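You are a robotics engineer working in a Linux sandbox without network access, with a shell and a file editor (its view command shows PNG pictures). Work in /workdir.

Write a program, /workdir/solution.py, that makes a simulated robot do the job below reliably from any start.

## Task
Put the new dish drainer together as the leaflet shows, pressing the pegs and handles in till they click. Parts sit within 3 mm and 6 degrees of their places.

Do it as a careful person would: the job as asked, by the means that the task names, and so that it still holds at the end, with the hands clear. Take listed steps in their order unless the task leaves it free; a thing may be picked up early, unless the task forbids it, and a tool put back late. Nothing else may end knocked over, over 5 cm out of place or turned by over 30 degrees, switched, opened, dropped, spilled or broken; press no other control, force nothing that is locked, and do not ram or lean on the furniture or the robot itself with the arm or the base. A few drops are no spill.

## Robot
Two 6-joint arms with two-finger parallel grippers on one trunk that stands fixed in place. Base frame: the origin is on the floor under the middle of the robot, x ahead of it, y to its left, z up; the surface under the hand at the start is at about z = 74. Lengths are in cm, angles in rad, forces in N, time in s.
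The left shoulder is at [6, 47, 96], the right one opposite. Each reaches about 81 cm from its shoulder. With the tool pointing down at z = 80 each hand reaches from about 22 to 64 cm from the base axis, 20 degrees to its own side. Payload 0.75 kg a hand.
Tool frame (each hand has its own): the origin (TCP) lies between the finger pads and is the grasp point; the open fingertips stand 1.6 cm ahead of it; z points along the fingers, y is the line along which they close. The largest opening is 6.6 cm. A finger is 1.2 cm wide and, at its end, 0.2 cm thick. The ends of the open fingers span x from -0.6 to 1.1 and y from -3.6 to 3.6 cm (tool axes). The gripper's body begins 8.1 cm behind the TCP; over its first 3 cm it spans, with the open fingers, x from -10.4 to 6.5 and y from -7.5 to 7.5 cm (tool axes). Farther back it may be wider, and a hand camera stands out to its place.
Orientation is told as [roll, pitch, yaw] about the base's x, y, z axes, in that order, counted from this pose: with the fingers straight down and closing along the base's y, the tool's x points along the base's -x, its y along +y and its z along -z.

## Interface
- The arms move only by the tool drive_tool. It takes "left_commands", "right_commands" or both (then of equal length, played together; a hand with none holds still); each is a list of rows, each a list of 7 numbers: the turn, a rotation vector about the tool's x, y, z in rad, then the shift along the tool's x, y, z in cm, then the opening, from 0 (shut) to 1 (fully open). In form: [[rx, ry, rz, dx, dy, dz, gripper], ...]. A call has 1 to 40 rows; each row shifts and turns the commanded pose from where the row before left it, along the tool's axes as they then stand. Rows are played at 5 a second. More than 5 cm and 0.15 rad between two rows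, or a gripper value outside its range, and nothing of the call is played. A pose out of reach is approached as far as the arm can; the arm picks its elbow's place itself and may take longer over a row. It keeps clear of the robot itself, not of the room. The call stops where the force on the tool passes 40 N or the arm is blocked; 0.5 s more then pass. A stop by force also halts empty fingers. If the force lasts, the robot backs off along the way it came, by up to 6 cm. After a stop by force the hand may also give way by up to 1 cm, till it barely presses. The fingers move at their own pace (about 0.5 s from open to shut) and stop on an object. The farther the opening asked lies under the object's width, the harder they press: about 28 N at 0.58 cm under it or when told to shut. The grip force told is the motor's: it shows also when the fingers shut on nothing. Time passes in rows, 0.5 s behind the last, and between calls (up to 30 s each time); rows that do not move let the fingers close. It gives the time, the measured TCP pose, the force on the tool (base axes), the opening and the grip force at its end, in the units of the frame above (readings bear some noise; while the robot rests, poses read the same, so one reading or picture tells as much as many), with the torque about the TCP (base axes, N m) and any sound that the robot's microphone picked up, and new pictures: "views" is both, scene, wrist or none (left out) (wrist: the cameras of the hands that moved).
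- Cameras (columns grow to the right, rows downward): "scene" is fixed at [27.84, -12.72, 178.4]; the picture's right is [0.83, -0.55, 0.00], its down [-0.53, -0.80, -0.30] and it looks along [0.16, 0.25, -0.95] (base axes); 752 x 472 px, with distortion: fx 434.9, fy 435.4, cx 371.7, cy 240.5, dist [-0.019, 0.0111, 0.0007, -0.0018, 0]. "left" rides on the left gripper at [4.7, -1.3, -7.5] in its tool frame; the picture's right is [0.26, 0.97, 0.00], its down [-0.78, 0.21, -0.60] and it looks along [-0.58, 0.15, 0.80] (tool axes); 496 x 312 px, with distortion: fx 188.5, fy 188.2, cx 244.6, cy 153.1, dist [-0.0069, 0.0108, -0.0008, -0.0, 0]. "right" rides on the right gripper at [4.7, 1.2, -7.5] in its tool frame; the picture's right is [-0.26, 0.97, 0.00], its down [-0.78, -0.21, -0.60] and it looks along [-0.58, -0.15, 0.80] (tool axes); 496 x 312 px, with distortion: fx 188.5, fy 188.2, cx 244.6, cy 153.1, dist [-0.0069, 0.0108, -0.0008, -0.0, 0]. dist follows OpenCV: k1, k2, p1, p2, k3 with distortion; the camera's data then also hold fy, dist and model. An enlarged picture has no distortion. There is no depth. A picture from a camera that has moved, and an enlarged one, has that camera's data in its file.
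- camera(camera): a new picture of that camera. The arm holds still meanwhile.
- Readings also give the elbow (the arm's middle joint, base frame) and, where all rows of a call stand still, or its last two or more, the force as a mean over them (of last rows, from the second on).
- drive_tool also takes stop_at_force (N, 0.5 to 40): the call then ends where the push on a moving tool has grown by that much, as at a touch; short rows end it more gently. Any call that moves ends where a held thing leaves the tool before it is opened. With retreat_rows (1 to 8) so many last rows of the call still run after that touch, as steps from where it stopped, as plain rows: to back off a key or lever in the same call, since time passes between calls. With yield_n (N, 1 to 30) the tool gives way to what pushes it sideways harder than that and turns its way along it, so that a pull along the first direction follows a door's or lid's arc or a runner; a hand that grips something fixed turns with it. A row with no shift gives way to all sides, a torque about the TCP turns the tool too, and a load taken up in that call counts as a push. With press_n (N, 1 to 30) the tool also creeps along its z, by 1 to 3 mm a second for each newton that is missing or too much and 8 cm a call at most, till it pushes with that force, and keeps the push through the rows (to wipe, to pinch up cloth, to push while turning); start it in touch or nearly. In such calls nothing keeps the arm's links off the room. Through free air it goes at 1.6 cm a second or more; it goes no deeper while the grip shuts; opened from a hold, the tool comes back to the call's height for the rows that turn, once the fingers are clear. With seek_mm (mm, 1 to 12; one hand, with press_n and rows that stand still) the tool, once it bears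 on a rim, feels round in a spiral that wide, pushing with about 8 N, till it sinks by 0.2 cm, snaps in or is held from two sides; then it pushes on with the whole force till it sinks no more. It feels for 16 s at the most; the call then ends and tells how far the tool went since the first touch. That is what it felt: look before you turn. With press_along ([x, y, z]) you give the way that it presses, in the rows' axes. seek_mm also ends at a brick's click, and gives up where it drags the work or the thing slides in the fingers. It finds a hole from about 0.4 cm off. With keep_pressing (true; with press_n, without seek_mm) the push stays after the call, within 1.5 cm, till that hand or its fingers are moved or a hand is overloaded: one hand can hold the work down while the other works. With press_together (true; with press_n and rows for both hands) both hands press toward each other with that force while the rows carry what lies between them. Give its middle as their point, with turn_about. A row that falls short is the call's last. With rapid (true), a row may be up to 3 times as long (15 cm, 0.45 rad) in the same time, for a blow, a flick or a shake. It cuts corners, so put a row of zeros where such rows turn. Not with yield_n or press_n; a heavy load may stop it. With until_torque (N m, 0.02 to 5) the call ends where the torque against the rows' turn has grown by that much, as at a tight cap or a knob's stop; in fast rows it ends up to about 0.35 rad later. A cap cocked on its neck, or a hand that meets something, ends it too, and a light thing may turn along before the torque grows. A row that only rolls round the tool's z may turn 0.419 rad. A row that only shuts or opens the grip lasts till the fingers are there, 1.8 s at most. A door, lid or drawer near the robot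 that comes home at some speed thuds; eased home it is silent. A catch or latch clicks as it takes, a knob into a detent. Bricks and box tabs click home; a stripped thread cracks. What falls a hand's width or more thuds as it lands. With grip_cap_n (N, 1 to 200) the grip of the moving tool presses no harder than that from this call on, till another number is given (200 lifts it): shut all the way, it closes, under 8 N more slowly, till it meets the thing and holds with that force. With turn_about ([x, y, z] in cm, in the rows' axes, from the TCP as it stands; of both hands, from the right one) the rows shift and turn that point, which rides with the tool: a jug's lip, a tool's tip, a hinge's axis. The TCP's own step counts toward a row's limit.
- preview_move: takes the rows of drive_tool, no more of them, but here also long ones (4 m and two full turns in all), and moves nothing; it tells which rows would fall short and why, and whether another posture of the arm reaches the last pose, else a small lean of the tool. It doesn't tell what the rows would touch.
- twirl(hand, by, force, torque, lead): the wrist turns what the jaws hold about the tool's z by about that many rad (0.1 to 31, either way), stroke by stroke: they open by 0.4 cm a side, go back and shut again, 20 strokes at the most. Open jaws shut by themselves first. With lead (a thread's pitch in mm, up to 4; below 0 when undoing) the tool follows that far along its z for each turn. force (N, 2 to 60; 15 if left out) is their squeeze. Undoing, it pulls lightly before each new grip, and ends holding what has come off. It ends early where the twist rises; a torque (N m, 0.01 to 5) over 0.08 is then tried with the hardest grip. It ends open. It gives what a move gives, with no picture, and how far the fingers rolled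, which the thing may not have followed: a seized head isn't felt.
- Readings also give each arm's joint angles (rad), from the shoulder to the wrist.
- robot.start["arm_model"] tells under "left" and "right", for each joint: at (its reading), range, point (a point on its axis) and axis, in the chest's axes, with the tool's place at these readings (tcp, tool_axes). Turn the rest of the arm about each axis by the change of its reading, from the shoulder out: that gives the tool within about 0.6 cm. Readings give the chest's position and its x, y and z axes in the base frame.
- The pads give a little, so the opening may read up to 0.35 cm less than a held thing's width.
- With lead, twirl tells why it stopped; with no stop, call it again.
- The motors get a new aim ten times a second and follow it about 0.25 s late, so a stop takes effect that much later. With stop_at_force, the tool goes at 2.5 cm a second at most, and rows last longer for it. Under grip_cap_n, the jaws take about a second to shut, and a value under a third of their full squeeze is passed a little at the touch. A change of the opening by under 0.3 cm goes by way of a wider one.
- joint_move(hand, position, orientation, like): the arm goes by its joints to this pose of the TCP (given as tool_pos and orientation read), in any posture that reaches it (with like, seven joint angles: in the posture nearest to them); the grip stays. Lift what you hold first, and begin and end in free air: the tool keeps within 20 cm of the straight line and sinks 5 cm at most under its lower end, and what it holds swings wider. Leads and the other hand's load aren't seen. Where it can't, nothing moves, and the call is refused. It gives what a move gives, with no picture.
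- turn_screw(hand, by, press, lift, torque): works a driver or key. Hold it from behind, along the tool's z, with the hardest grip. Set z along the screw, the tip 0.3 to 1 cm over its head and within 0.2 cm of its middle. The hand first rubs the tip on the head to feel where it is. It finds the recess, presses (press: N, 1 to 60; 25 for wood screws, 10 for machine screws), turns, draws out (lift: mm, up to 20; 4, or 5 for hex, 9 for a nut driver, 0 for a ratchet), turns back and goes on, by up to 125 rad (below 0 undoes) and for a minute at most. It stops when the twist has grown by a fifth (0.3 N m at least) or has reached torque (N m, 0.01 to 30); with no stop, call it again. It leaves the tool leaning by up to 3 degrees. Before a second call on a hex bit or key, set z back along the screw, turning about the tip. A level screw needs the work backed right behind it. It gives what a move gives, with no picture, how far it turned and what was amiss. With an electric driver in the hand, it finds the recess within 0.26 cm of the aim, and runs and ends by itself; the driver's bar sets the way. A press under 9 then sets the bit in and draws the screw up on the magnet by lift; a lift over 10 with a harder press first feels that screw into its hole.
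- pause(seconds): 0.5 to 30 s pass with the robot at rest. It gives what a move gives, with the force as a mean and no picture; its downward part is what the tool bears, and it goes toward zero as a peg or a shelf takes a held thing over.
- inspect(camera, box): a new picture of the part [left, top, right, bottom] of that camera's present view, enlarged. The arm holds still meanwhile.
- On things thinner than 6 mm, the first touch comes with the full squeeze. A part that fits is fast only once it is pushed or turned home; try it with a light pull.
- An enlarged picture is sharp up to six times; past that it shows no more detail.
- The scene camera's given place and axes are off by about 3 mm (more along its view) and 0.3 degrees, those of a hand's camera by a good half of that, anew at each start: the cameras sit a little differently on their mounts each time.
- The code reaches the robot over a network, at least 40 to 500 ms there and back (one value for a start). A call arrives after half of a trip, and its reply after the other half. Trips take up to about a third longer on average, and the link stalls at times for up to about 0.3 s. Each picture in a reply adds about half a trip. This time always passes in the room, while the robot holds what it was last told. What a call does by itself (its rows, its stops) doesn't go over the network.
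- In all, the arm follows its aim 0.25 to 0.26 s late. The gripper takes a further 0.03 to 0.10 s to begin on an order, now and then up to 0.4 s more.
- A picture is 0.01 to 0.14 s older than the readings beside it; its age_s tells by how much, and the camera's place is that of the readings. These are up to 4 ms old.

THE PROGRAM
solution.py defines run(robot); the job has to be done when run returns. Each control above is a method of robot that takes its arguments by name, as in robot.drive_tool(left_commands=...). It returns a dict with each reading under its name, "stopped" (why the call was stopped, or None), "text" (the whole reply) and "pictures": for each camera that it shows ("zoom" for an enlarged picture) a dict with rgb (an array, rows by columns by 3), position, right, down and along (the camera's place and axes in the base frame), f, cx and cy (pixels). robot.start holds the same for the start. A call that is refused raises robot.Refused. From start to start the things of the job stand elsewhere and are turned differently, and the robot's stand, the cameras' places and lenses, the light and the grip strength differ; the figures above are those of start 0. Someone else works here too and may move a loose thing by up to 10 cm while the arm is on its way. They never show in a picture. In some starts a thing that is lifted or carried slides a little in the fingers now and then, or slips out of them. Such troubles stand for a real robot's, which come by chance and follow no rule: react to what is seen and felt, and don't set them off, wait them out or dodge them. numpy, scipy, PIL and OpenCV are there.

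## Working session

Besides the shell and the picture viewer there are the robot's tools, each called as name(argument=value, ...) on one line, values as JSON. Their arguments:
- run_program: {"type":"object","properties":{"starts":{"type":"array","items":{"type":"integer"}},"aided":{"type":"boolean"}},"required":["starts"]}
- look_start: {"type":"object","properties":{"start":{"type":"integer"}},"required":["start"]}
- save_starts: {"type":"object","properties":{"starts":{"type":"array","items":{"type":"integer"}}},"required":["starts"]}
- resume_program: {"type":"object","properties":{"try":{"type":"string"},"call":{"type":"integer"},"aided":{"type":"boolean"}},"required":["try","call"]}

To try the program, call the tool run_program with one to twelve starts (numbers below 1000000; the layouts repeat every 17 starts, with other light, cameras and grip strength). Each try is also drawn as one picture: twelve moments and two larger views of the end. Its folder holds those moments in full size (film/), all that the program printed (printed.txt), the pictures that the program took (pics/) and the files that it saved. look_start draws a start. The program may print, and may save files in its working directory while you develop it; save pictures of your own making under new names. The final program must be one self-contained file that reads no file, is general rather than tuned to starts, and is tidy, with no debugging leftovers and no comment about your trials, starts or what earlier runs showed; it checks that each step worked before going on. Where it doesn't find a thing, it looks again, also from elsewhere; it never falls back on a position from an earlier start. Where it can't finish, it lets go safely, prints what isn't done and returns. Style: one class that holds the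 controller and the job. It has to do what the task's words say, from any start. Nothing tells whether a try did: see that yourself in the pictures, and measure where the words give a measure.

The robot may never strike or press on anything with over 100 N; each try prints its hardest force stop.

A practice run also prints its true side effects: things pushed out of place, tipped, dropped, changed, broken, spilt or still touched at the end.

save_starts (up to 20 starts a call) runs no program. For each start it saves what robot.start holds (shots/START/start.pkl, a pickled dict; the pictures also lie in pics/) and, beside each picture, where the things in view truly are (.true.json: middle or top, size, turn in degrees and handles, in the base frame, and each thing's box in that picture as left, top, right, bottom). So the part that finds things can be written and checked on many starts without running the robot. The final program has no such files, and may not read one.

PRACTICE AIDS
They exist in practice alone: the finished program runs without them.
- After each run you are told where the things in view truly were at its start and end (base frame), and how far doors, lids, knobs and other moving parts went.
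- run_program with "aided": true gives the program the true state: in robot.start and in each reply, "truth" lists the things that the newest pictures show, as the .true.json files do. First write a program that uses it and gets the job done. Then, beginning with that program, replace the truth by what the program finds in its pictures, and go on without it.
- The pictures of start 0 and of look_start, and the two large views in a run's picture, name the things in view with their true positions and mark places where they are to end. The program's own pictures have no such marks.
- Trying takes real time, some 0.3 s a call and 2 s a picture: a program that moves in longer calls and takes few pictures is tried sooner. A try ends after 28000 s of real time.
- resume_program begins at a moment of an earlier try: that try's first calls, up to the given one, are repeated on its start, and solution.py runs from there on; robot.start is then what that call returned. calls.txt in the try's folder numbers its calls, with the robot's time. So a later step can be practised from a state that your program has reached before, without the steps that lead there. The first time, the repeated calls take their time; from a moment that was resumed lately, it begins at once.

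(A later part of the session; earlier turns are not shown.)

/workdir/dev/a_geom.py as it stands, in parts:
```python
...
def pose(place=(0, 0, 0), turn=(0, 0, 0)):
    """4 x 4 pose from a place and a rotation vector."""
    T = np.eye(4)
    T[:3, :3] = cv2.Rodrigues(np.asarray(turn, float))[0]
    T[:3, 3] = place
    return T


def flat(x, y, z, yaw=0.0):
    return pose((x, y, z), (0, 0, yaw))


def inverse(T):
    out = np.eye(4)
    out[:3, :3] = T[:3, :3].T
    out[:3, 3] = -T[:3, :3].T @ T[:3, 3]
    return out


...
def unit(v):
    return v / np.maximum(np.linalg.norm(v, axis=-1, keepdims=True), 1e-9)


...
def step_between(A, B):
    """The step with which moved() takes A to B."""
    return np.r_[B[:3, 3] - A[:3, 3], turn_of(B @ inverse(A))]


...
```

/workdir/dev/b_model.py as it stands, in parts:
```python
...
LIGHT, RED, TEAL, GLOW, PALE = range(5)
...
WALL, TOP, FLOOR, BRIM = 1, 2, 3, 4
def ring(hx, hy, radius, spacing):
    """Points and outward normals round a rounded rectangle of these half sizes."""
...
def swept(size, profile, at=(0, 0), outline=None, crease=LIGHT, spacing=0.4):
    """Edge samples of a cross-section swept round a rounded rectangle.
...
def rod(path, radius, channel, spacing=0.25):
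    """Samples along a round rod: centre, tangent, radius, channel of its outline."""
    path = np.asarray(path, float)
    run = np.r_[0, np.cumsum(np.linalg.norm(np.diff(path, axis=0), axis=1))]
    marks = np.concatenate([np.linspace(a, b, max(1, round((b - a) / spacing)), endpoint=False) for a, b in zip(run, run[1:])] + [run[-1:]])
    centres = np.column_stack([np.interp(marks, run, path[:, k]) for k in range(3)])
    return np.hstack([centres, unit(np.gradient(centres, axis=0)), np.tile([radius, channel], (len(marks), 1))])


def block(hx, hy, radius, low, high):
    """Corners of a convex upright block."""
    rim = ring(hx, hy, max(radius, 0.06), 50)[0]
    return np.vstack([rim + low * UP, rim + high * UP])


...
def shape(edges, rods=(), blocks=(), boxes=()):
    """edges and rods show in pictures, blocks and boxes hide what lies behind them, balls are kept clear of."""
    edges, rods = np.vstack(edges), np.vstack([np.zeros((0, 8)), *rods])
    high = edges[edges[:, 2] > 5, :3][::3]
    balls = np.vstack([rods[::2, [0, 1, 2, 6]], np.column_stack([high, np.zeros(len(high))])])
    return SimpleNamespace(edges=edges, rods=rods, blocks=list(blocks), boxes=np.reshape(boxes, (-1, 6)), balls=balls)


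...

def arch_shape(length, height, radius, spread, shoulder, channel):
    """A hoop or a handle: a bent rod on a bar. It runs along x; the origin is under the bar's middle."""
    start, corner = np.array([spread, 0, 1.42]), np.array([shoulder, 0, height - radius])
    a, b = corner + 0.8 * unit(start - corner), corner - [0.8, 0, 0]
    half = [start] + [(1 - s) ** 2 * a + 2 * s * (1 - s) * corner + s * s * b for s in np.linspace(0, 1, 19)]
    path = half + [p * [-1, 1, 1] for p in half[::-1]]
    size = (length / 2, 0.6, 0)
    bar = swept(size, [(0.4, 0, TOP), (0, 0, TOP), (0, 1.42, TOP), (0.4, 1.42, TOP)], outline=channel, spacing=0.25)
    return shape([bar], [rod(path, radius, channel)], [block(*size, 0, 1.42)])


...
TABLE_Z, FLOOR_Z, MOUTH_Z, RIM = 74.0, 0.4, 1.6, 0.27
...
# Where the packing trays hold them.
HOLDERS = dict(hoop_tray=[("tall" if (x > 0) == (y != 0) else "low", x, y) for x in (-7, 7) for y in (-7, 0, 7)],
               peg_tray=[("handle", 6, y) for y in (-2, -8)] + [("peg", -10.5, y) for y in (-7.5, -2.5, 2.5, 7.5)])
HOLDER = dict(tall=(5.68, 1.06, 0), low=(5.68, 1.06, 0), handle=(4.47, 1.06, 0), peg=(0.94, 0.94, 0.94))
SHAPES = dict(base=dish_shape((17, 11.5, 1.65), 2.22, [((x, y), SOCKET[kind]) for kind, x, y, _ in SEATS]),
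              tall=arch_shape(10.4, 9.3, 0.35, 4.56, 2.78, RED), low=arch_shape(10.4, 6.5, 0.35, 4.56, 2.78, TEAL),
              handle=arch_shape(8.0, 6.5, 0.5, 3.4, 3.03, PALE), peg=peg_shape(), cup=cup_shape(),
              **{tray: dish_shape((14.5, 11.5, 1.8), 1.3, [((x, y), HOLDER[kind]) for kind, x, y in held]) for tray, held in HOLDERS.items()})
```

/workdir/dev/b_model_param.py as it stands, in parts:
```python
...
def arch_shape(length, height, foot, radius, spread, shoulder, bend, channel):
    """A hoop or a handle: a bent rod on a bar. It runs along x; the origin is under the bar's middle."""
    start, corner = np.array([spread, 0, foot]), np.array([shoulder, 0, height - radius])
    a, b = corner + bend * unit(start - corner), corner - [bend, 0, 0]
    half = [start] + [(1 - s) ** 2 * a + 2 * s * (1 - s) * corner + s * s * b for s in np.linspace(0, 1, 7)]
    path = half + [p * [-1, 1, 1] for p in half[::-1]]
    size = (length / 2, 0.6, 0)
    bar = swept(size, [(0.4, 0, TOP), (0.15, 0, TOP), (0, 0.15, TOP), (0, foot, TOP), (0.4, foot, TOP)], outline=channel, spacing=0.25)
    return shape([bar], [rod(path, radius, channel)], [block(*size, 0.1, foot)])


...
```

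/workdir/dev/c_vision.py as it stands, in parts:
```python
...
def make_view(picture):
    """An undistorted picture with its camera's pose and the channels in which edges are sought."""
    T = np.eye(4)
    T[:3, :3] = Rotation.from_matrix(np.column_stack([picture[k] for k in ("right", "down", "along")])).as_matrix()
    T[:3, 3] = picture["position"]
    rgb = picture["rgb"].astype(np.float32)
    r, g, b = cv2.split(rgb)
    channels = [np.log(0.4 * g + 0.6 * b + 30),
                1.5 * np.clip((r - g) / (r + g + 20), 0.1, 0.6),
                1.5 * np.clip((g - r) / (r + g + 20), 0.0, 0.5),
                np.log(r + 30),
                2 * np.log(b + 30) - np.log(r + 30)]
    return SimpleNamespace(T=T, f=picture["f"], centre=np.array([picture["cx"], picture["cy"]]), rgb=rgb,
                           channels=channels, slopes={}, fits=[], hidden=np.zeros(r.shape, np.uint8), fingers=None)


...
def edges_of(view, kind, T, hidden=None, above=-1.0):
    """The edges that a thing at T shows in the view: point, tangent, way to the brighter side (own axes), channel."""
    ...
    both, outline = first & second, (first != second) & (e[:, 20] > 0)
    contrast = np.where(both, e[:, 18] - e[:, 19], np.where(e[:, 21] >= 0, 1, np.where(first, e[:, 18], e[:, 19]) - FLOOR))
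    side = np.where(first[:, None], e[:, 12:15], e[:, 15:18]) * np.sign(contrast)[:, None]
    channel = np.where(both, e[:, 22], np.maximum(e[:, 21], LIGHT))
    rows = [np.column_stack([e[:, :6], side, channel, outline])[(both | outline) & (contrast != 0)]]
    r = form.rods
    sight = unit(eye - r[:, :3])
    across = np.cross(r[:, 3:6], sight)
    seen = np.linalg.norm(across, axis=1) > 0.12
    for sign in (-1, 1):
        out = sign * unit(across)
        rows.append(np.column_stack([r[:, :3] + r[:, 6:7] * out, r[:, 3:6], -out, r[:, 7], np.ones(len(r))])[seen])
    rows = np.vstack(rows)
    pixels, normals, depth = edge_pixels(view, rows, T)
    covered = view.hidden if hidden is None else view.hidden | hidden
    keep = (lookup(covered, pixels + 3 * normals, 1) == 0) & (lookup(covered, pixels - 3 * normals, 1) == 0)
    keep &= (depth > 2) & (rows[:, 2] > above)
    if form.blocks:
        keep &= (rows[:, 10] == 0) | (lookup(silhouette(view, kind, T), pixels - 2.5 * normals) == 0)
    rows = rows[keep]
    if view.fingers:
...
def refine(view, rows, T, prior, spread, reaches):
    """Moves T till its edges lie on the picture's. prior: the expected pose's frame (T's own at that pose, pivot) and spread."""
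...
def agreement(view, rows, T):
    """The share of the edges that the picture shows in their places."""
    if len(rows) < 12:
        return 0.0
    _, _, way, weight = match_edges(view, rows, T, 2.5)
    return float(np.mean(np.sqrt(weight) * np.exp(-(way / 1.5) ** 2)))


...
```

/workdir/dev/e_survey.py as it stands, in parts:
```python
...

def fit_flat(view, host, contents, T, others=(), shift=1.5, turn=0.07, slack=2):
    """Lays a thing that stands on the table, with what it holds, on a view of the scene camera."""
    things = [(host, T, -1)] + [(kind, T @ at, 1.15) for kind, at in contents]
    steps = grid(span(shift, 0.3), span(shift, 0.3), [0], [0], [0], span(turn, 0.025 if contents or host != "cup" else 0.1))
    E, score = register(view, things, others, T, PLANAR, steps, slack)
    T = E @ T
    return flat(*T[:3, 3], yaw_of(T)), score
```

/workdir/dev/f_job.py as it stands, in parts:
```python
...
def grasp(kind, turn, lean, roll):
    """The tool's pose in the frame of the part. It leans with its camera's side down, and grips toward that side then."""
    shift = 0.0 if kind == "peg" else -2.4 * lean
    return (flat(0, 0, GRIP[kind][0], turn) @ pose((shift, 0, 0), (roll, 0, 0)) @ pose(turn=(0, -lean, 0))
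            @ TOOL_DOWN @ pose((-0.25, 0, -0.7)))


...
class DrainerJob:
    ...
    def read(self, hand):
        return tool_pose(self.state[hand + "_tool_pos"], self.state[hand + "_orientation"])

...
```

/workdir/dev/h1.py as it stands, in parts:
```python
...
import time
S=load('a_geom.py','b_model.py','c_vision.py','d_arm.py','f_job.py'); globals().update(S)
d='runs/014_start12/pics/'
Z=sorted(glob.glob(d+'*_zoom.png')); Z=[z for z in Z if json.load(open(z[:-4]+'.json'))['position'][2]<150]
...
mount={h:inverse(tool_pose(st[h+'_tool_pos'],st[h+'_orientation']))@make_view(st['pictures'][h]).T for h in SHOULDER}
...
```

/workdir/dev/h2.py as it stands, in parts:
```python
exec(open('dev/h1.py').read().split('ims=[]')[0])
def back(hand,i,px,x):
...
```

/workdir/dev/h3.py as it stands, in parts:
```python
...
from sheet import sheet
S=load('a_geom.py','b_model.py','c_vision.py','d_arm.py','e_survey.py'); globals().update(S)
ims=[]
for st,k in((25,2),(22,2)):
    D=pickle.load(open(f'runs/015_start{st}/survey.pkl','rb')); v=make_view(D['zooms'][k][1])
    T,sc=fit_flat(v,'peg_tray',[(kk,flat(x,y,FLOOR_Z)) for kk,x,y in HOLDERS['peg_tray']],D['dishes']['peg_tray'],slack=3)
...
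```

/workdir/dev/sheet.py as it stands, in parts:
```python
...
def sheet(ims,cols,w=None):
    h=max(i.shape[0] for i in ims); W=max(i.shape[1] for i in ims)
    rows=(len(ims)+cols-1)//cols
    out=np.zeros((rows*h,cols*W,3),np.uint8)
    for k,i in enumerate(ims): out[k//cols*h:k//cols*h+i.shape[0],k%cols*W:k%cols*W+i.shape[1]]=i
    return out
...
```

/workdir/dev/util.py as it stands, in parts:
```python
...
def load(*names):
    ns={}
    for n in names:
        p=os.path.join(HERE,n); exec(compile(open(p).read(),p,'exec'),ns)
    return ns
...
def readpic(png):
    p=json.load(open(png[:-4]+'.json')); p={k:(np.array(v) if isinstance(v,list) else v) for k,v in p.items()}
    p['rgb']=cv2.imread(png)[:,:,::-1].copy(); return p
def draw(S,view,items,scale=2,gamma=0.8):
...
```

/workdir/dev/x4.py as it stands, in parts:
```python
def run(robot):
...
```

View /workdir/a.png

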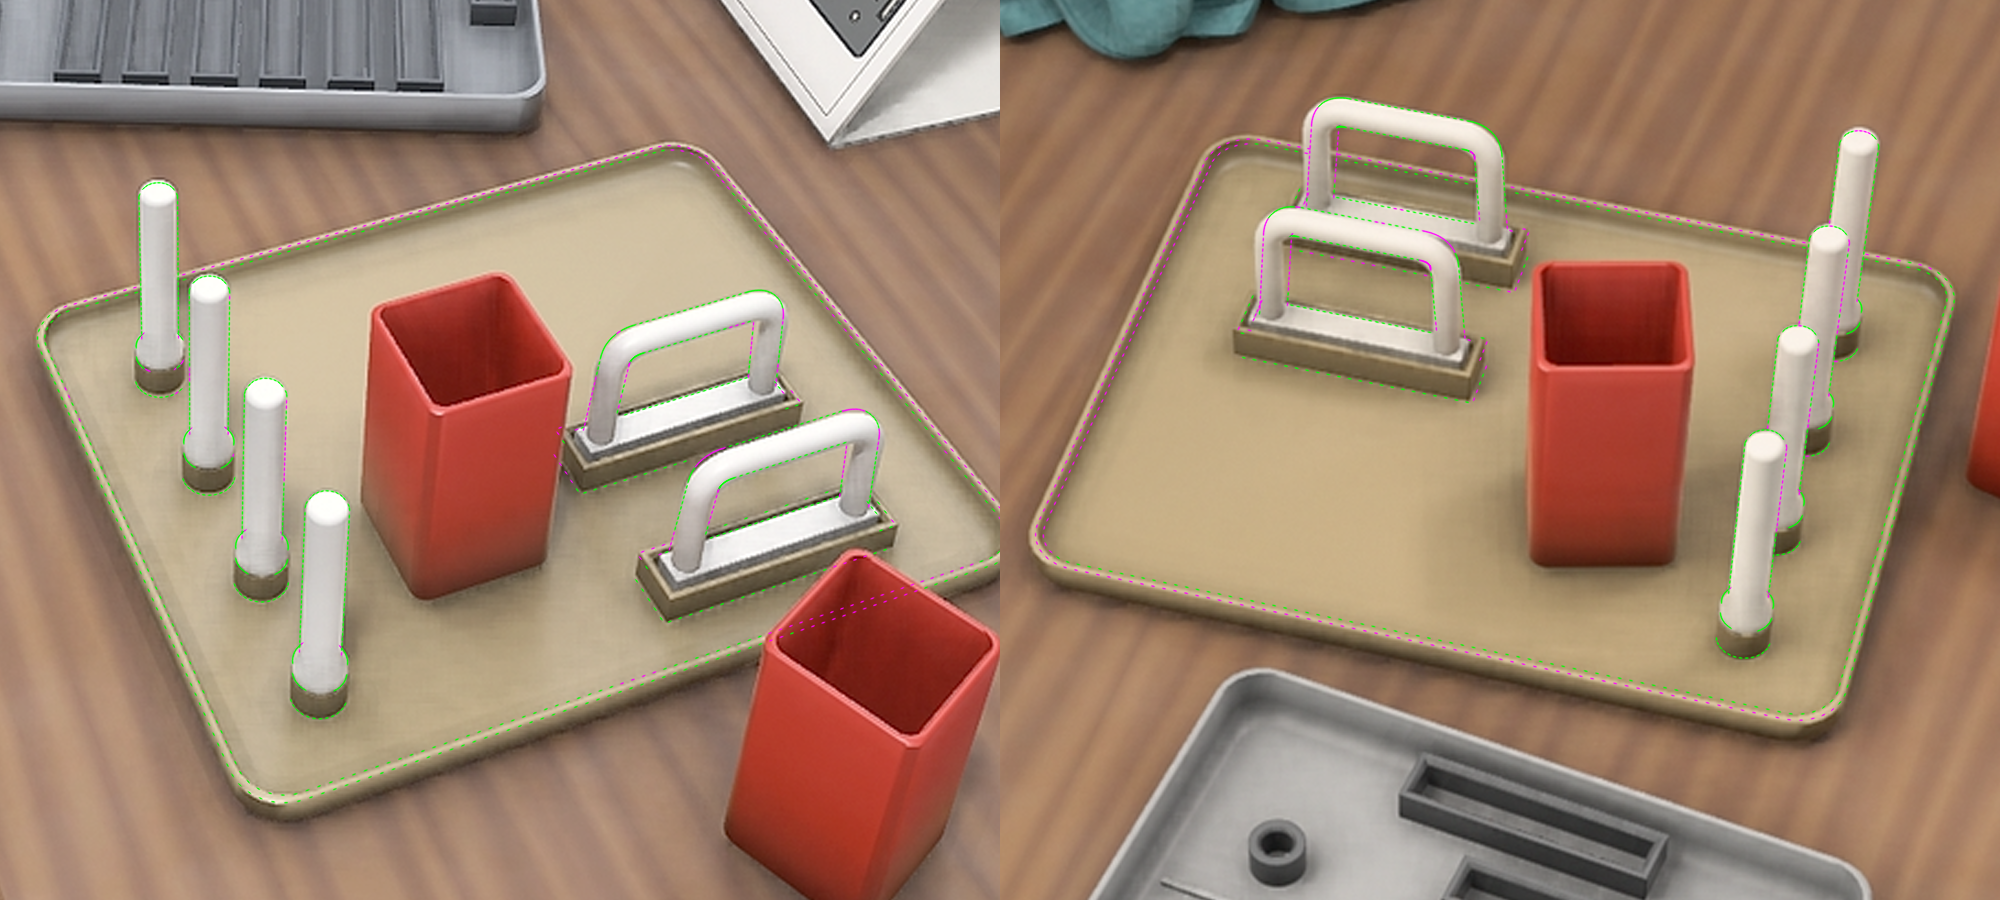

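```bash
cd /workdir; python - <<'E'
s=open('dev/c_vision.py').read()
s=s.replace("2 * np.log(b + 30) - np.log(r + 30)]","4 * np.log(b + 200) - 2 * np.log(r + 200)]")
s=s.replace('''    seen = np.linalg.norm(across, axis=1) > 0.12
    for sign in (-1, 1):
        out = sign * unit(across)
        rows.append(np.column_stack([r[:, :3] + r[:, 6:7] * out, r[:, 3:6], -out, r[:, 7], np.ones(len(r))])[seen])
''','''    slant = np.linalg.norm(across, axis=1)
    sides = [(r[slant > 0.12], sign * unit(across[slant > 0.12])) for sign in (-1, 1)]
    for k in np.flatnonzero((slant[1:-1] < np.minimum(slant[:-2], slant[2:]) - 1e-4) & (slant[1:-1] < 0.14)) + 1:
        sides.append((r[[k] * 24], unit(np.cross(ring(1, 1, 1, 0.26)[1], sight[k]))))
    for centres, out in sides:
        along = unit(np.cross(out, eye - centres[:, :3]))
        rows.append(np.column_stack([centres[:, :3] + centres[:, 6:7] * out, along, -out, centres[:, 7], np.ones(len(out))]))
''')
open('dev/c_vision.py','w').write(s)
s=open('dev/b_model.py').read()
s=s.replace("def arch_shape(length, height, radius, spread, shoulder, channel):","def arch_shape(length, height, radius, spread, shoulder, bend, channel):")
s=s.replace("corner + 0.8 * unit(start - corner), corner - [0.8, 0, 0]","corner + bend * unit(start - corner), corner - [bend, 0, 0]")
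s=s.replace("2.78, RED)","2.78, 0.8, RED)").replace("2.78, TEAL)","2.78, 0.8, TEAL)").replace("0.5, 3.4, 3.03, PALE)","0.5, 3.4, 3.03, 0.8, PALE)")
open('dev/b_model.py','w').write(s)
E
cat > dev/h4.py <<'E'
exec(open('dev/h1.py').read().split('ims=[]')[0])
S2=load('a_geom.py','b_model.py','c_vision.py','d_arm.py','e_survey.py')
def peg(r,c,top,bev,z0,z1):
    collar = swept((c,) * 3, [(0.4, z0, TOP), (0, z0, TOP), (0, z1, TOP), (c-r, z1+0.26, TOP)], outline=PALE, spacing=0.12)
    cap = swept((r,) * 3, [(0, 5, TOP), (0, top-bev, TOP), (0.3*bev, top-0.3*bev, TOP), (bev, top, TOP), (0.59, top, TOP)], outline=PALE, spacing=0.15)
    return shape([collar, cap], [rod([(0, 0, 2.2), (0, 0, 8.9)], r, PALE)],[block(c, c, c, z0, z1), block(0.5, 0.5, 0.5, 0, 1.25)])
def setup(kind):
    out=[]
    for hand,k,G,op,idx in [('left','tall',grasp('tall',0,0,0),.64,[2,9,10,12,16,17]),('left','low',grasp('low',0,.2,-.12),.68,[23,24]),('right','handle',grasp('handle',0,0,-.12),.86,[30,31,32]),('right','peg',grasp('peg',0,0,0),1.15,[37,38,39]),('right','peg',grasp('peg',0,.2,0),1.15,[44,46])]:
        if k!=kind: continue
        for i in idx:
            v=make_view(readpic(Z[i])); v.T=mount[hand]; v.fingers=(mount[hand],op); out.append([v,inverse(G),pose((0.25,0,0.7)),[0.3,0.2,0.3,0.03,0.03,0.02]])
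    tray='hoop_tray' if kind in('tall','low') else 'peg_tray'
    for st in (25,22,21,19):
        D=pickle.load(open(f'runs/015_start{st}/survey.pkl','rb')); v=make_view(D['zooms'][1+(tray=='peg_tray')][1])
        T,sc=S2['fit_flat'](v,tray,[(kk,flat(x,y,FLOOR_Z)) for kk,x,y in HOLDERS[tray]],D['dishes'][tray],slack=3)
        for kk,x,y in [h for h in HOLDERS[tray] if h[0]==kind][:2]:
            P=T@flat(x,y,FLOOR_Z); out.append([v,P,P,[.1,.1,.03,.01,.01,.01]])
    return out
def score(kind,data):
    sc=[]
    for d in data:
        v,T,F,sp=d[:4]; ab=1.15 if v.fingers is None else -1
        X=d[4] if len(d)>4 else T
        rows=edges_of(v,kind,X,None,ab); X=refine(v,rows,X,(T,F),sp,(5,3,2) if len(d)>4 else (12,10,7,5,3,2))
        if len(d)==4: d.append(X)
        sc.append(agreement(v,edges_of(v,kind,X,None,ab),X))
    return np.array(sc)
def tune(kind,make,p,steps):
    p=np.array(p,float); SHAPES[kind]=make(*p); data=setup(kind); score(kind,data); best=score(kind,data); print(kind,best)
    for it in range(4):
        for k in range(len(p)):
            for sg in (1,-1):
                while True:
                    q=p.copy(); q[k]+=sg*steps[k]/(1+it//2); SHAPES[kind]=make(*q); s=score(kind,data)
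                    if s.mean()>best.mean()+1e-3: p,best=q,s
                    else: break
    print(p,best); SHAPES[kind]=make(*p)
    for d in data:
        if d[0].fingers: print('   ',step_between(d[1],refine(d[0],edges_of(d[0],kind,d[4]),d[4],(d[1],d[2]),d[3],(5,3,2)))*[1,1,1,57,57,57])
k=sys.argv[1]
if k=='peg': tune('peg',peg,[0.61,0.88,9.4,0.25,1.25,1.74],[.02,.02,.05,.05,.08,.08])
if k=='handle': tune('handle',lambda r,sp,sh,b,h:arch_shape(8,h,r,sp,sh,b,PALE),[0.46,3.35,2.9,1.0,6.5],[.02,.06,.08,.15,.05])
if k=='tall': tune('tall',lambda r,sp,sh,b,h:arch_shape(10.4,h,r,sp,sh,b,RED),[0.35,4.56,2.78,.8,9.3],[.02,.06,.06,.15,.05])
if k=='low': tune('low',lambda r,sp,sh,b,h:arch_shape(10.4,h,r,sp,sh,b,TEAL),[0.35,4.56,2.78,.8,6.5],[.02,.06,.06,.15,.05])
E
(for k in peg tall; do OMP_NUM_THREADS=1 python dev/h4.py $k; done > /tmp/a.txt 2>&1 & for k in handle low; do OMP_NUM_THREADS=1 python dev/h4.py $k; done; wait); cat /tmp/a.txt
```

```text
handle [0.641 0.669 0.652 0.705 0.703 0.586 0.562 0.519 0.532 0.493 0.568]
[0.48 3.47 3.14 1.15 6.45] [0.692 0.669 0.602 0.704 0.793 0.839 0.834 0.625 0.654 0.538 0.832]
    [ 0.018 -0.058  0.055 -1.959  0.673  0.323]
    [ 0.031 -0.036 -0.13  -1.176  0.456 -0.027]
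    [ 0.032 -0.339  0.004  1.471  1.081  0.202]
low [0.787 0.774 0.953 0.752 0.894 0.892 0.868 0.791 0.809 0.752]
[0.35 4.56 2.78 0.95 6.5 ] [0.788 0.76  0.952 0.766 0.902 0.885 0.875 0.786 0.814 0.762]
    [ 0.135  0.167 -0.122 -2.029 -0.136  0.273]
    [ 0.085  0.155 -0.016 -1.551  0.153  0.437]
peg [0.489 0.582 0.657 0.623 0.437 0.867 0.845 0.572 0.519 0.625 0.653 0.665 0.687]
[0.65 0.89 9.4  0.25 1.25 1.74] [0.575 0.645 0.711 0.574 0.451 0.959 0.795 0.699 0.538 0.67  0.667 0.764 0.773]
    [-0.004 -0.164 -0.14  -0.09  -0.477  0.004]
    [-0.014 -0.215 -0.087 -0.531 -0.295  0.005]
    [ 0.008 -0.228 -0.063 -0.395 -0.026 -0.002]
    [-0.101 -0.174 -0.073  0.04   0.032  0.001]
    [-0.034 -0.229 -0.096  0.382  0.164 -0.029]
tall [0.94  0.889 0.849 0.856 0.902 0.825 0.741 0.828 0.865 0.843 0.907 0.891 0.683 0.695]
[0.36 4.59 2.81 1.1  9.25] [0.965 0.932 0.901 0.891 0.922 0.825 0.814 0.91  0.859 0.869 0.964 0.945 0.683 0.674]
    [-0.126 -0.009 -0.048  0.014 -0.339  0.165]
    [-0.093 -0.057 -0.355  0.362 -0.396  0.205]
    [-0.082 -0.049 -0.314  0.495 -0.034  0.355]
    [-0.065 -0.076 -0.331  0.566 -0.197  0.363]
    [-0.236  0.026 -0.282 -0.137 -0.068  0.007]
    [-0.22   0.039 -0.256 -0.313  0.145  0.2  ]
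```

```bash
cd /workdir; python - <<'E'
s=open('dev/b_model.py').read()
s=s.replace('''    return np.hstack([centres, unit(np.gradient(centres, axis=0)), np.tile([radius, channel], (len(marks), 1))])''','''    radii = np.interp(marks, run[[0, -1]], np.broadcast_to(radius, 2))
    return np.column_stack([centres, unit(np.gradient(centres, axis=0)), radii, np.full(len(marks), channel)])''')
s=s.replace("arch_shape(10.4, 9.3, 0.35, 4.56, 2.78, 0.8, RED)","arch_shape(10.4, 9.28, 0.35, 4.58, 2.8, 1.05, RED)").replace("arch_shape(10.4, 6.5, 0.35, 4.56, 2.78, 0.8, TEAL)","arch_shape(10.4, 6.5, 0.35, 4.58, 2.8, 1.0, TEAL)").replace("arch_shape(8.0, 6.5, 0.5, 3.4, 3.03, 0.8, PALE)","arch_shape(8.0, 6.45, 0.47, 3.45, 3.12, 1.15, PALE)")
open('dev/b_model.py','w').write(s)
s=open('dev/h4.py').read()
s=s.replace("def peg(r,c,top,bev,z0,z1):","def peg(r,r0,c,top,bev,z0,z1):").replace("(c-r, z1+0.26","(c-r0, z1+0.26").replace("8.9)], r, PALE)","8.9)], (r0,r), PALE)").replace("(0.59, top","(0.5, top")
s=s.replace("[0.61,0.88,9.4,0.25,1.25,1.74],[.02,","[0.58,0.68,0.88,9.4,0.25,1.25,1.74],[.02,.02,")
s=s.replace("    for d in data:\n        if d[0].fingers","    cv2.imwrite('a.png',sheet([draw(S,d[0],[(edges_of(d[0],kind,d[4]),d[4])],3)[150:900,500:1000] for d in data if d[0].fingers][:4],4))\n    for d in data:\n        if d[0].fingers")
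open('dev/h4.py','w').write(s)
E
python dev/h4.py peg
```

```text
peg [0.727 0.57  0.633 0.68  0.532 0.885 0.845 0.571 0.557 0.64  0.603 0.68  0.704]
[0.62 0.68 0.88 9.45 0.25 1.25 1.74] [0.801 0.674 0.706 0.745 0.549 0.942 0.803 0.687 0.579 0.688 0.669 0.754 0.771]
    [ 0.021 -0.128 -0.24  -0.993 -0.869  0.006]
    [ 0.012 -0.208 -0.162 -0.414 -0.459  0.004]
    [ 0.033 -0.222 -0.156 -0.254 -0.376  0.004]
    [-0.094 -0.133 -0.14  -1.124 -0.473  0.105]
    [-0.052 -0.183 -0.069 -0.772 -0.08   0.073]
```

View /workdir/a.png

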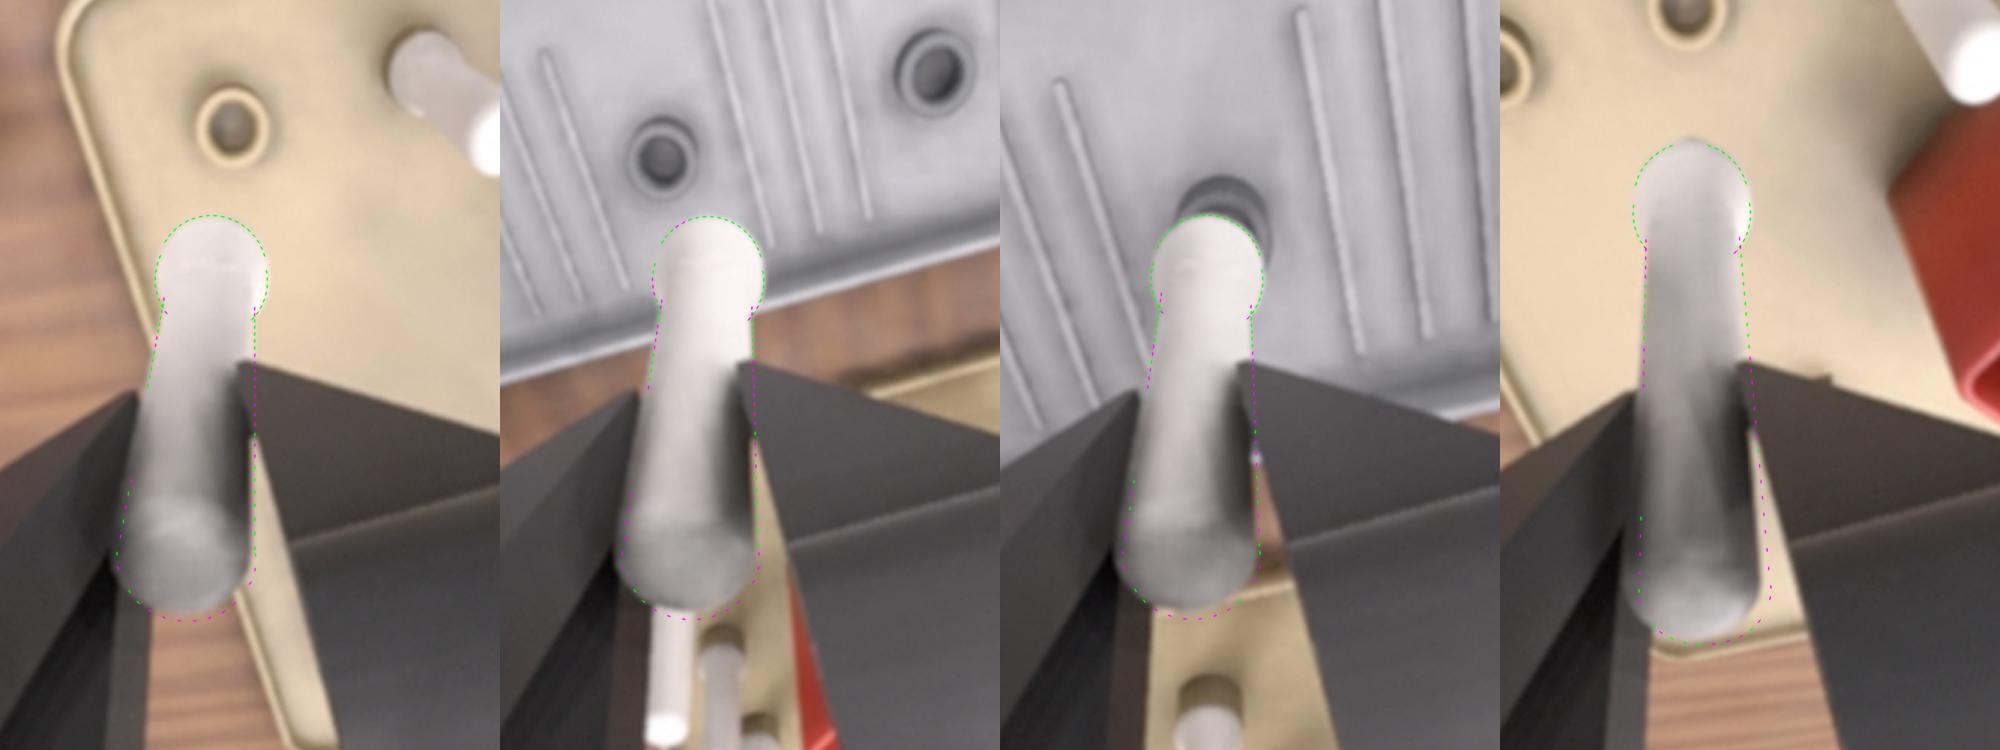

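```bash
cd /workdir; ls; ls dev; wc -l dev/*.py; cat dev/mk.sh; cat dev/a_geom.py dev/b_model.py
```

```text
a.png
dev
m0.png
m1.png
m2.png
pics
runs
shots
solution.py
start0
D.json
a_geom.py
b_model.py
b_model_param.py
build.py
c_vision.py
cal.pkl
cal0.py
cal1.py
cal2.py
d_arm.py
e_survey.py
f_job.py
g_dev.py
h1.py
h2.py
h3.py
h4.py
mk.sh
mot.py
rect.py
s1.py
s2.py
s3.py
sheet.py
t1.py
t2.py
t3.py
t4.py
top.py
util.py
vs.py
x1.py
x2.py
x3.py
x4.py
   72 dev/a_geom.py
  139 dev/b_model.py
  158 dev/b_model_param.py
    3 dev/build.py
  272 dev/c_vision.py
   62 dev/cal0.py
   56 dev/cal1.py
   11 dev/cal2.py
   90 dev/d_arm.py
   72 dev/e_survey.py
  238 dev/f_job.py
   73 dev/g_dev.py
   19 dev/h1.py
   15 dev/h2.py
   10 dev/h3.py
   46 dev/h4.py
   38 dev/mot.py
   19 dev/rect.py
   11 dev/s1.py
   18 dev/s2.py
   16 dev/s3.py
   13 dev/sheet.py
   16 dev/t1.py
   18 dev/t2.py
   18 dev/t3.py
   16 dev/t4.py
   20 dev/top.py
   22 dev/util.py
    4 dev/vs.py
   16 dev/x1.py
    9 dev/x2.py
   28 dev/x3.py
   14 dev/x4.py
 1632 total
cd /workdir; python dev/build.py a_geom.py b_model.py c_vision.py d_arm.py $(ls dev | grep '^e_.*py$') f_job.py g_dev.py $1 && python -c "import ast;ast.parse(open('solution.py').read())"; date
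import math
from types import SimpleNamespace

import cv2
import numpy as np
from scipy.spatial.transform import Rotation

# ---------------------------------------------------------------- rigid motions

UP = np.array([0.0, 0.0, 1.0])
TOOL_DOWN = np.diag([-1.0, 1.0, -1.0, 1.0])


def pose(place=(0, 0, 0), turn=(0, 0, 0)):
    """4 x 4 pose from a place and a rotation vector."""
    T = np.eye(4)
    T[:3, :3] = cv2.Rodrigues(np.asarray(turn, float))[0]
    T[:3, 3] = place
    return T


def flat(x, y, z, yaw=0.0):
    return pose((x, y, z), (0, 0, yaw))


def inverse(T):
    out = np.eye(4)
    out[:3, :3] = T[:3, :3].T
    out[:3, 3] = -T[:3, :3].T @ T[:3, 3]
    return out


def carry(T, points):
    return np.asarray(points, float) @ T[:3, :3].T + T[:3, 3]


def turn_of(T):
    return Rotation.from_matrix(T[:3, :3]).as_rotvec()


def yaw_of(T):
    return math.atan2(T[1, 0], T[0, 0])


def tilt_of(T):
    return math.acos(min(1.0, max(-1.0, T[2, 2])))


def wrap(angle, period=2 * math.pi):
    return (angle + period / 2) % period - period / 2


def unit(v):
    return v / np.maximum(np.linalg.norm(v, axis=-1, keepdims=True), 1e-9)


def moved(T, step):
    """T shifted by step[:3] and turned about its own origin by step[3:], in the outer axes."""
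    out = pose(T[:3, 3] + step[:3], step[3:])
    out[:3, :3] = out[:3, :3] @ T[:3, :3]
    return out


def step_between(A, B):
    """The step with which moved() takes A to B."""
    return np.r_[B[:3, 3] - A[:3, 3], turn_of(B @ inverse(A))]


def lifted(T, height):
    return moved(T, np.array([0, 0, height, 0, 0, 0.0]))


# ---------------------------------------------------------------- shapes

# An edge is sought in one of these picture channels.
LIGHT, RED, TEAL, GLOW, PALE = range(5)
# Shades of faces, darkest first; only their order counts.
WALL, TOP, FLOOR, BRIM = 1, 2, 3, 4


def ring(hx, hy, radius, spacing):
    """Points and outward normals round a rounded rectangle of these half sizes."""
    points, normals = [], []
    for k in range(4):
        along, out = (hx, hy) if k % 2 else (hy, hx)
        n = np.array([math.cos(k * math.pi / 2), math.sin(k * math.pi / 2)])
        t = np.array([-n[1], n[0]])
        half = along - radius
        if half > 0.05:
            count = max(2, round(2 * half / spacing))
            for s in (np.arange(count) + 0.5) / count * 2 - 1:
                points.append(out * n + s * half * t)
                normals.append(n)
        if radius > 0.05:
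            count = max(4, round(radius * math.pi / 2 / spacing))
            for a in (np.arange(count) + 0.5) / count * math.pi / 2:
                m = math.cos(a) * n + math.sin(a) * t
                points.append((out - radius) * n + half * t + radius * m)
                normals.append(m)
    pad = np.zeros((len(points), 1))
    return np.hstack([points, pad]), np.hstack([normals, pad])


def swept(size, profile, at=(0, 0), outline=None, crease=LIGHT, spacing=0.4):
    """Edge samples of a cross-section swept round a rounded rectangle.

    profile: corners (inset, height, shade of the face that follows), from the outside inward.
    The first and the last one only give the direction of the faces beside them.
    A row of the result: point, tangent, two face normals, the two ways off the edge along these
    faces, their shades, convex or not, channel of the outline (-1: by shade), channel of the crease.
    """
    rows = []
    for before, (inset, z, shade), after in zip(profile, profile[1:], profile[2:]):
        points, n = ring(size[0] - inset, size[1] - inset, max(size[2] - inset, 0), spacing)
        a = unit(np.array([inset - before[0], z - before[1]]))
        b = unit(np.array([after[0] - inset, after[1] - z]))
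        tags = [before[2], shade, a[0] * b[1] < a[1] * b[0], -1 if outline is None else outline, crease]
        rows.append(np.hstack([points + [at[0], at[1], z], np.cross(UP, n),
                               a[1] * n + a[0] * UP, b[1] * n + b[0] * UP,
                               a[0] * n - a[1] * UP, b[1] * UP - b[0] * n, np.tile(tags, (len(n), 1))]))
    return np.vstack(rows)


def rod(path, radius, channel, spacing=0.25):
    """Samples along a round rod: centre, tangent, radius, channel of its outline."""
    path = np.asarray(path, float)
    run = np.r_[0, np.cumsum(np.linalg.norm(np.diff(path, axis=0), axis=1))]
    marks = np.concatenate([np.linspace(a, b, max(1, round((b - a) / spacing)), endpoint=False) for a, b in zip(run, run[1:])] + [run[-1:]])
    centres = np.column_stack([np.interp(marks, run, path[:, k]) for k in range(3)])
    radii = np.interp(marks, run[[0, -1]], np.broadcast_to(radius, 2))
    return np.column_stack([centres, unit(np.gradient(centres, axis=0)), radii, np.full(len(marks), channel)])


def block(hx, hy, radius, low, high):
    """Corners of a convex upright block."""
    rim = ring(hx, hy, max(radius, 0.06), 50)[0]
    return np.vstack([rim + low * UP, rim + high * UP])


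def walls(size, thick, high, at=(0, 0)):
    """The four walls round a rectangle as boxes (low corner, high corner)."""
    hx, hy = size[:2]
    spans = [(-hx, -hy, thick - hx, hy), (hx - thick, -hy, hx, hy), (-hx, -hy, hx, thick - hy), (-hx, hy - thick, hx, hy)]
    return [[x0 + at[0], y0 + at[1], 0, x1 + at[0], y1 + at[1], high] for x0, y0, x1, y1 in spans]


def shape(edges, rods=(), blocks=(), boxes=()):
    """edges and rods show in pictures, blocks and boxes hide what lies behind them, balls are kept clear of."""
    edges, rods = np.vstack(edges), np.vstack([np.zeros((0, 8)), *rods])
    high = edges[edges[:, 2] > 5, :3][::3]
    balls = np.vstack([rods[::2, [0, 1, 2, 6]], np.column_stack([high, np.zeros(len(high))])])
    return SimpleNamespace(edges=edges, rods=rods, blocks=list(blocks), boxes=np.reshape(boxes, (-1, 6)), balls=balls)


def dish_shape(size, high, sockets):
    """A shallow dish with a rim, and with bevelled sockets (place, half sizes) on its floor."""
    rim = [(0, 0, TOP), (0, high, BRIM), (RIM, high, TOP), (RIM, FLOOR_Z, FLOOR)]
    profile = [(-1, FLOOR_Z, FLOOR), (0, FLOOR_Z, WALL), (0, MOUTH_Z, TOP), (0.21, MOUTH_Z, TOP),
               (0.38, MOUTH_Z - 0.17, WALL), (0.38, FLOOR_Z, FLOOR), (0.5, FLOOR_Z, FLOOR)]
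    edges, boxes = [swept(size, rim, outline=LIGHT)], walls(size, RIM, high)
    for at, half in sockets:
        edges.append(swept(half, profile, at, spacing=0.2 if half[2] else 0.4))
        if not half[2]:
            boxes += walls(half, 0.38, MOUTH_Z - 0.17, at)
    return shape(edges, boxes=boxes)


def arch_shape(length, height, radius, spread, shoulder, bend, channel):
    """A hoop or a handle: a bent rod on a bar. It runs along x; the origin is under the bar's middle."""
    start, corner = np.array([spread, 0, 1.42]), np.array([shoulder, 0, height - radius])
    a, b = corner + bend * unit(start - corner), corner - [bend, 0, 0]
    half = [start] + [(1 - s) ** 2 * a + 2 * s * (1 - s) * corner + s * s * b for s in np.linspace(0, 1, 19)]
    path = half + [p * [-1, 1, 1] for p in half[::-1]]
    size = (length / 2, 0.6, 0)
    bar = swept(size, [(0.4, 0, TOP), (0, 0, TOP), (0, 1.42, TOP), (0.4, 1.42, TOP)], outline=channel, spacing=0.25)
    return shape([bar], [rod(path, radius, channel)], [block(*size, 0, 1.42)])


def peg_shape():
    collar = swept((0.89,) * 3, [(0.4, 1.25, TOP), (0, 1.25, TOP), (0, 1.74, TOP), (0.21, 2.0, TOP)], outline=PALE, spacing=0.12)
    cap = swept((0.68,) * 3, [(0, 5, TOP), (0, 9.15, TOP), (0.08, 9.32, TOP), (0.25, 9.4, TOP), (0.6, 9.4, TOP)], outline=PALE, spacing=0.15)
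    return shape([collar, cap], [rod([(0, 0, 2.2), (0, 0, 8.9)], 0.68, PALE)],
                 [block(0.89, 0.89, 0.89, 1.25, 1.74), block(0.5, 0.5, 0.5, 0, 1.25)])


def cup_shape():
    profile = [(0.4, 0, WALL), (0.15, 0, WALL), (0, 0.15, WALL), (0, 9.47, TOP), (0.25, 9.47, WALL), (0.25, 5, WALL)]
    corners = [rod([(x, y, 0.3), (x, y, 9.3)], 0.6, RED) for x in (-2, 2) for y in (-2, 2)]
    return shape([swept((2.6, 2.6, 0.6), profile, outline=RED, crease=GLOW, spacing=0.25)], corners, [block(2.6, 2.6, 0.6, 0.1, 9.5)])


TABLE_Z, FLOOR_Z, MOUTH_Z, RIM = 74.0, 0.4, 1.6, 0.27
QUARTER = math.pi / 2

# Where the parts go, in the leaflet's order: kind, place on the base (x toward the cups) and turn.
SEATS = ([("tall", -11.8 + 2.9 * k, 4.2, QUARTER) for k in range(3)] + [("low", -11.8 + 2.9 * k, 4.2, QUARTER) for k in range(3, 6)]
         + [("cup", 9.5, y, 0) for y in (0.2, 7.2)] + [("handle", x, 0, QUARTER) for x in (-15.2, 15.2)]
         + [("peg", x, -7.2, 0) for x in (-10.8, -3.6, 3.6, 10.8)])
SOCKET = dict(tall=(1.0, 5.6, 0), low=(1.0, 5.6, 0), cup=(3.01, 3.01, 0), handle=(1.0, 4.4, 0), peg=(0.95, 0.95, 0.95))

# Where the packing trays hold them.
HOLDERS = dict(hoop_tray=[("tall" if (x > 0) == (y != 0) else "low", x, y) for x in (-7, 7) for y in (-7, 0, 7)],
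               peg_tray=[("handle", 6, y) for y in (-2, -8)] + [("peg", -10.5, y) for y in (-7.5, -2.5, 2.5, 7.5)])
HOLDER = dict(tall=(5.68, 1.06, 0), low=(5.68, 1.06, 0), handle=(4.47, 1.06, 0), peg=(0.94, 0.94, 0.94))

SHAPES = dict(base=dish_shape((17, 11.5, 1.65), 2.22, [((x, y), SOCKET[kind]) for kind, x, y, _ in SEATS]),
              tall=arch_shape(10.4, 9.28, 0.35, 4.58, 2.8, 1.05, RED), low=arch_shape(10.4, 6.5, 0.35, 4.58, 2.8, 1.0, TEAL),
              handle=arch_shape(8.0, 6.45, 0.47, 3.45, 3.12, 1.15, PALE), peg=peg_shape(), cup=cup_shape(),
              **{tray: dish_shape((14.5, 11.5, 1.8), 1.3, [((x, y), HOLDER[kind]) for kind, x, y in held]) for tray, held in HOLDERS.items()})
```

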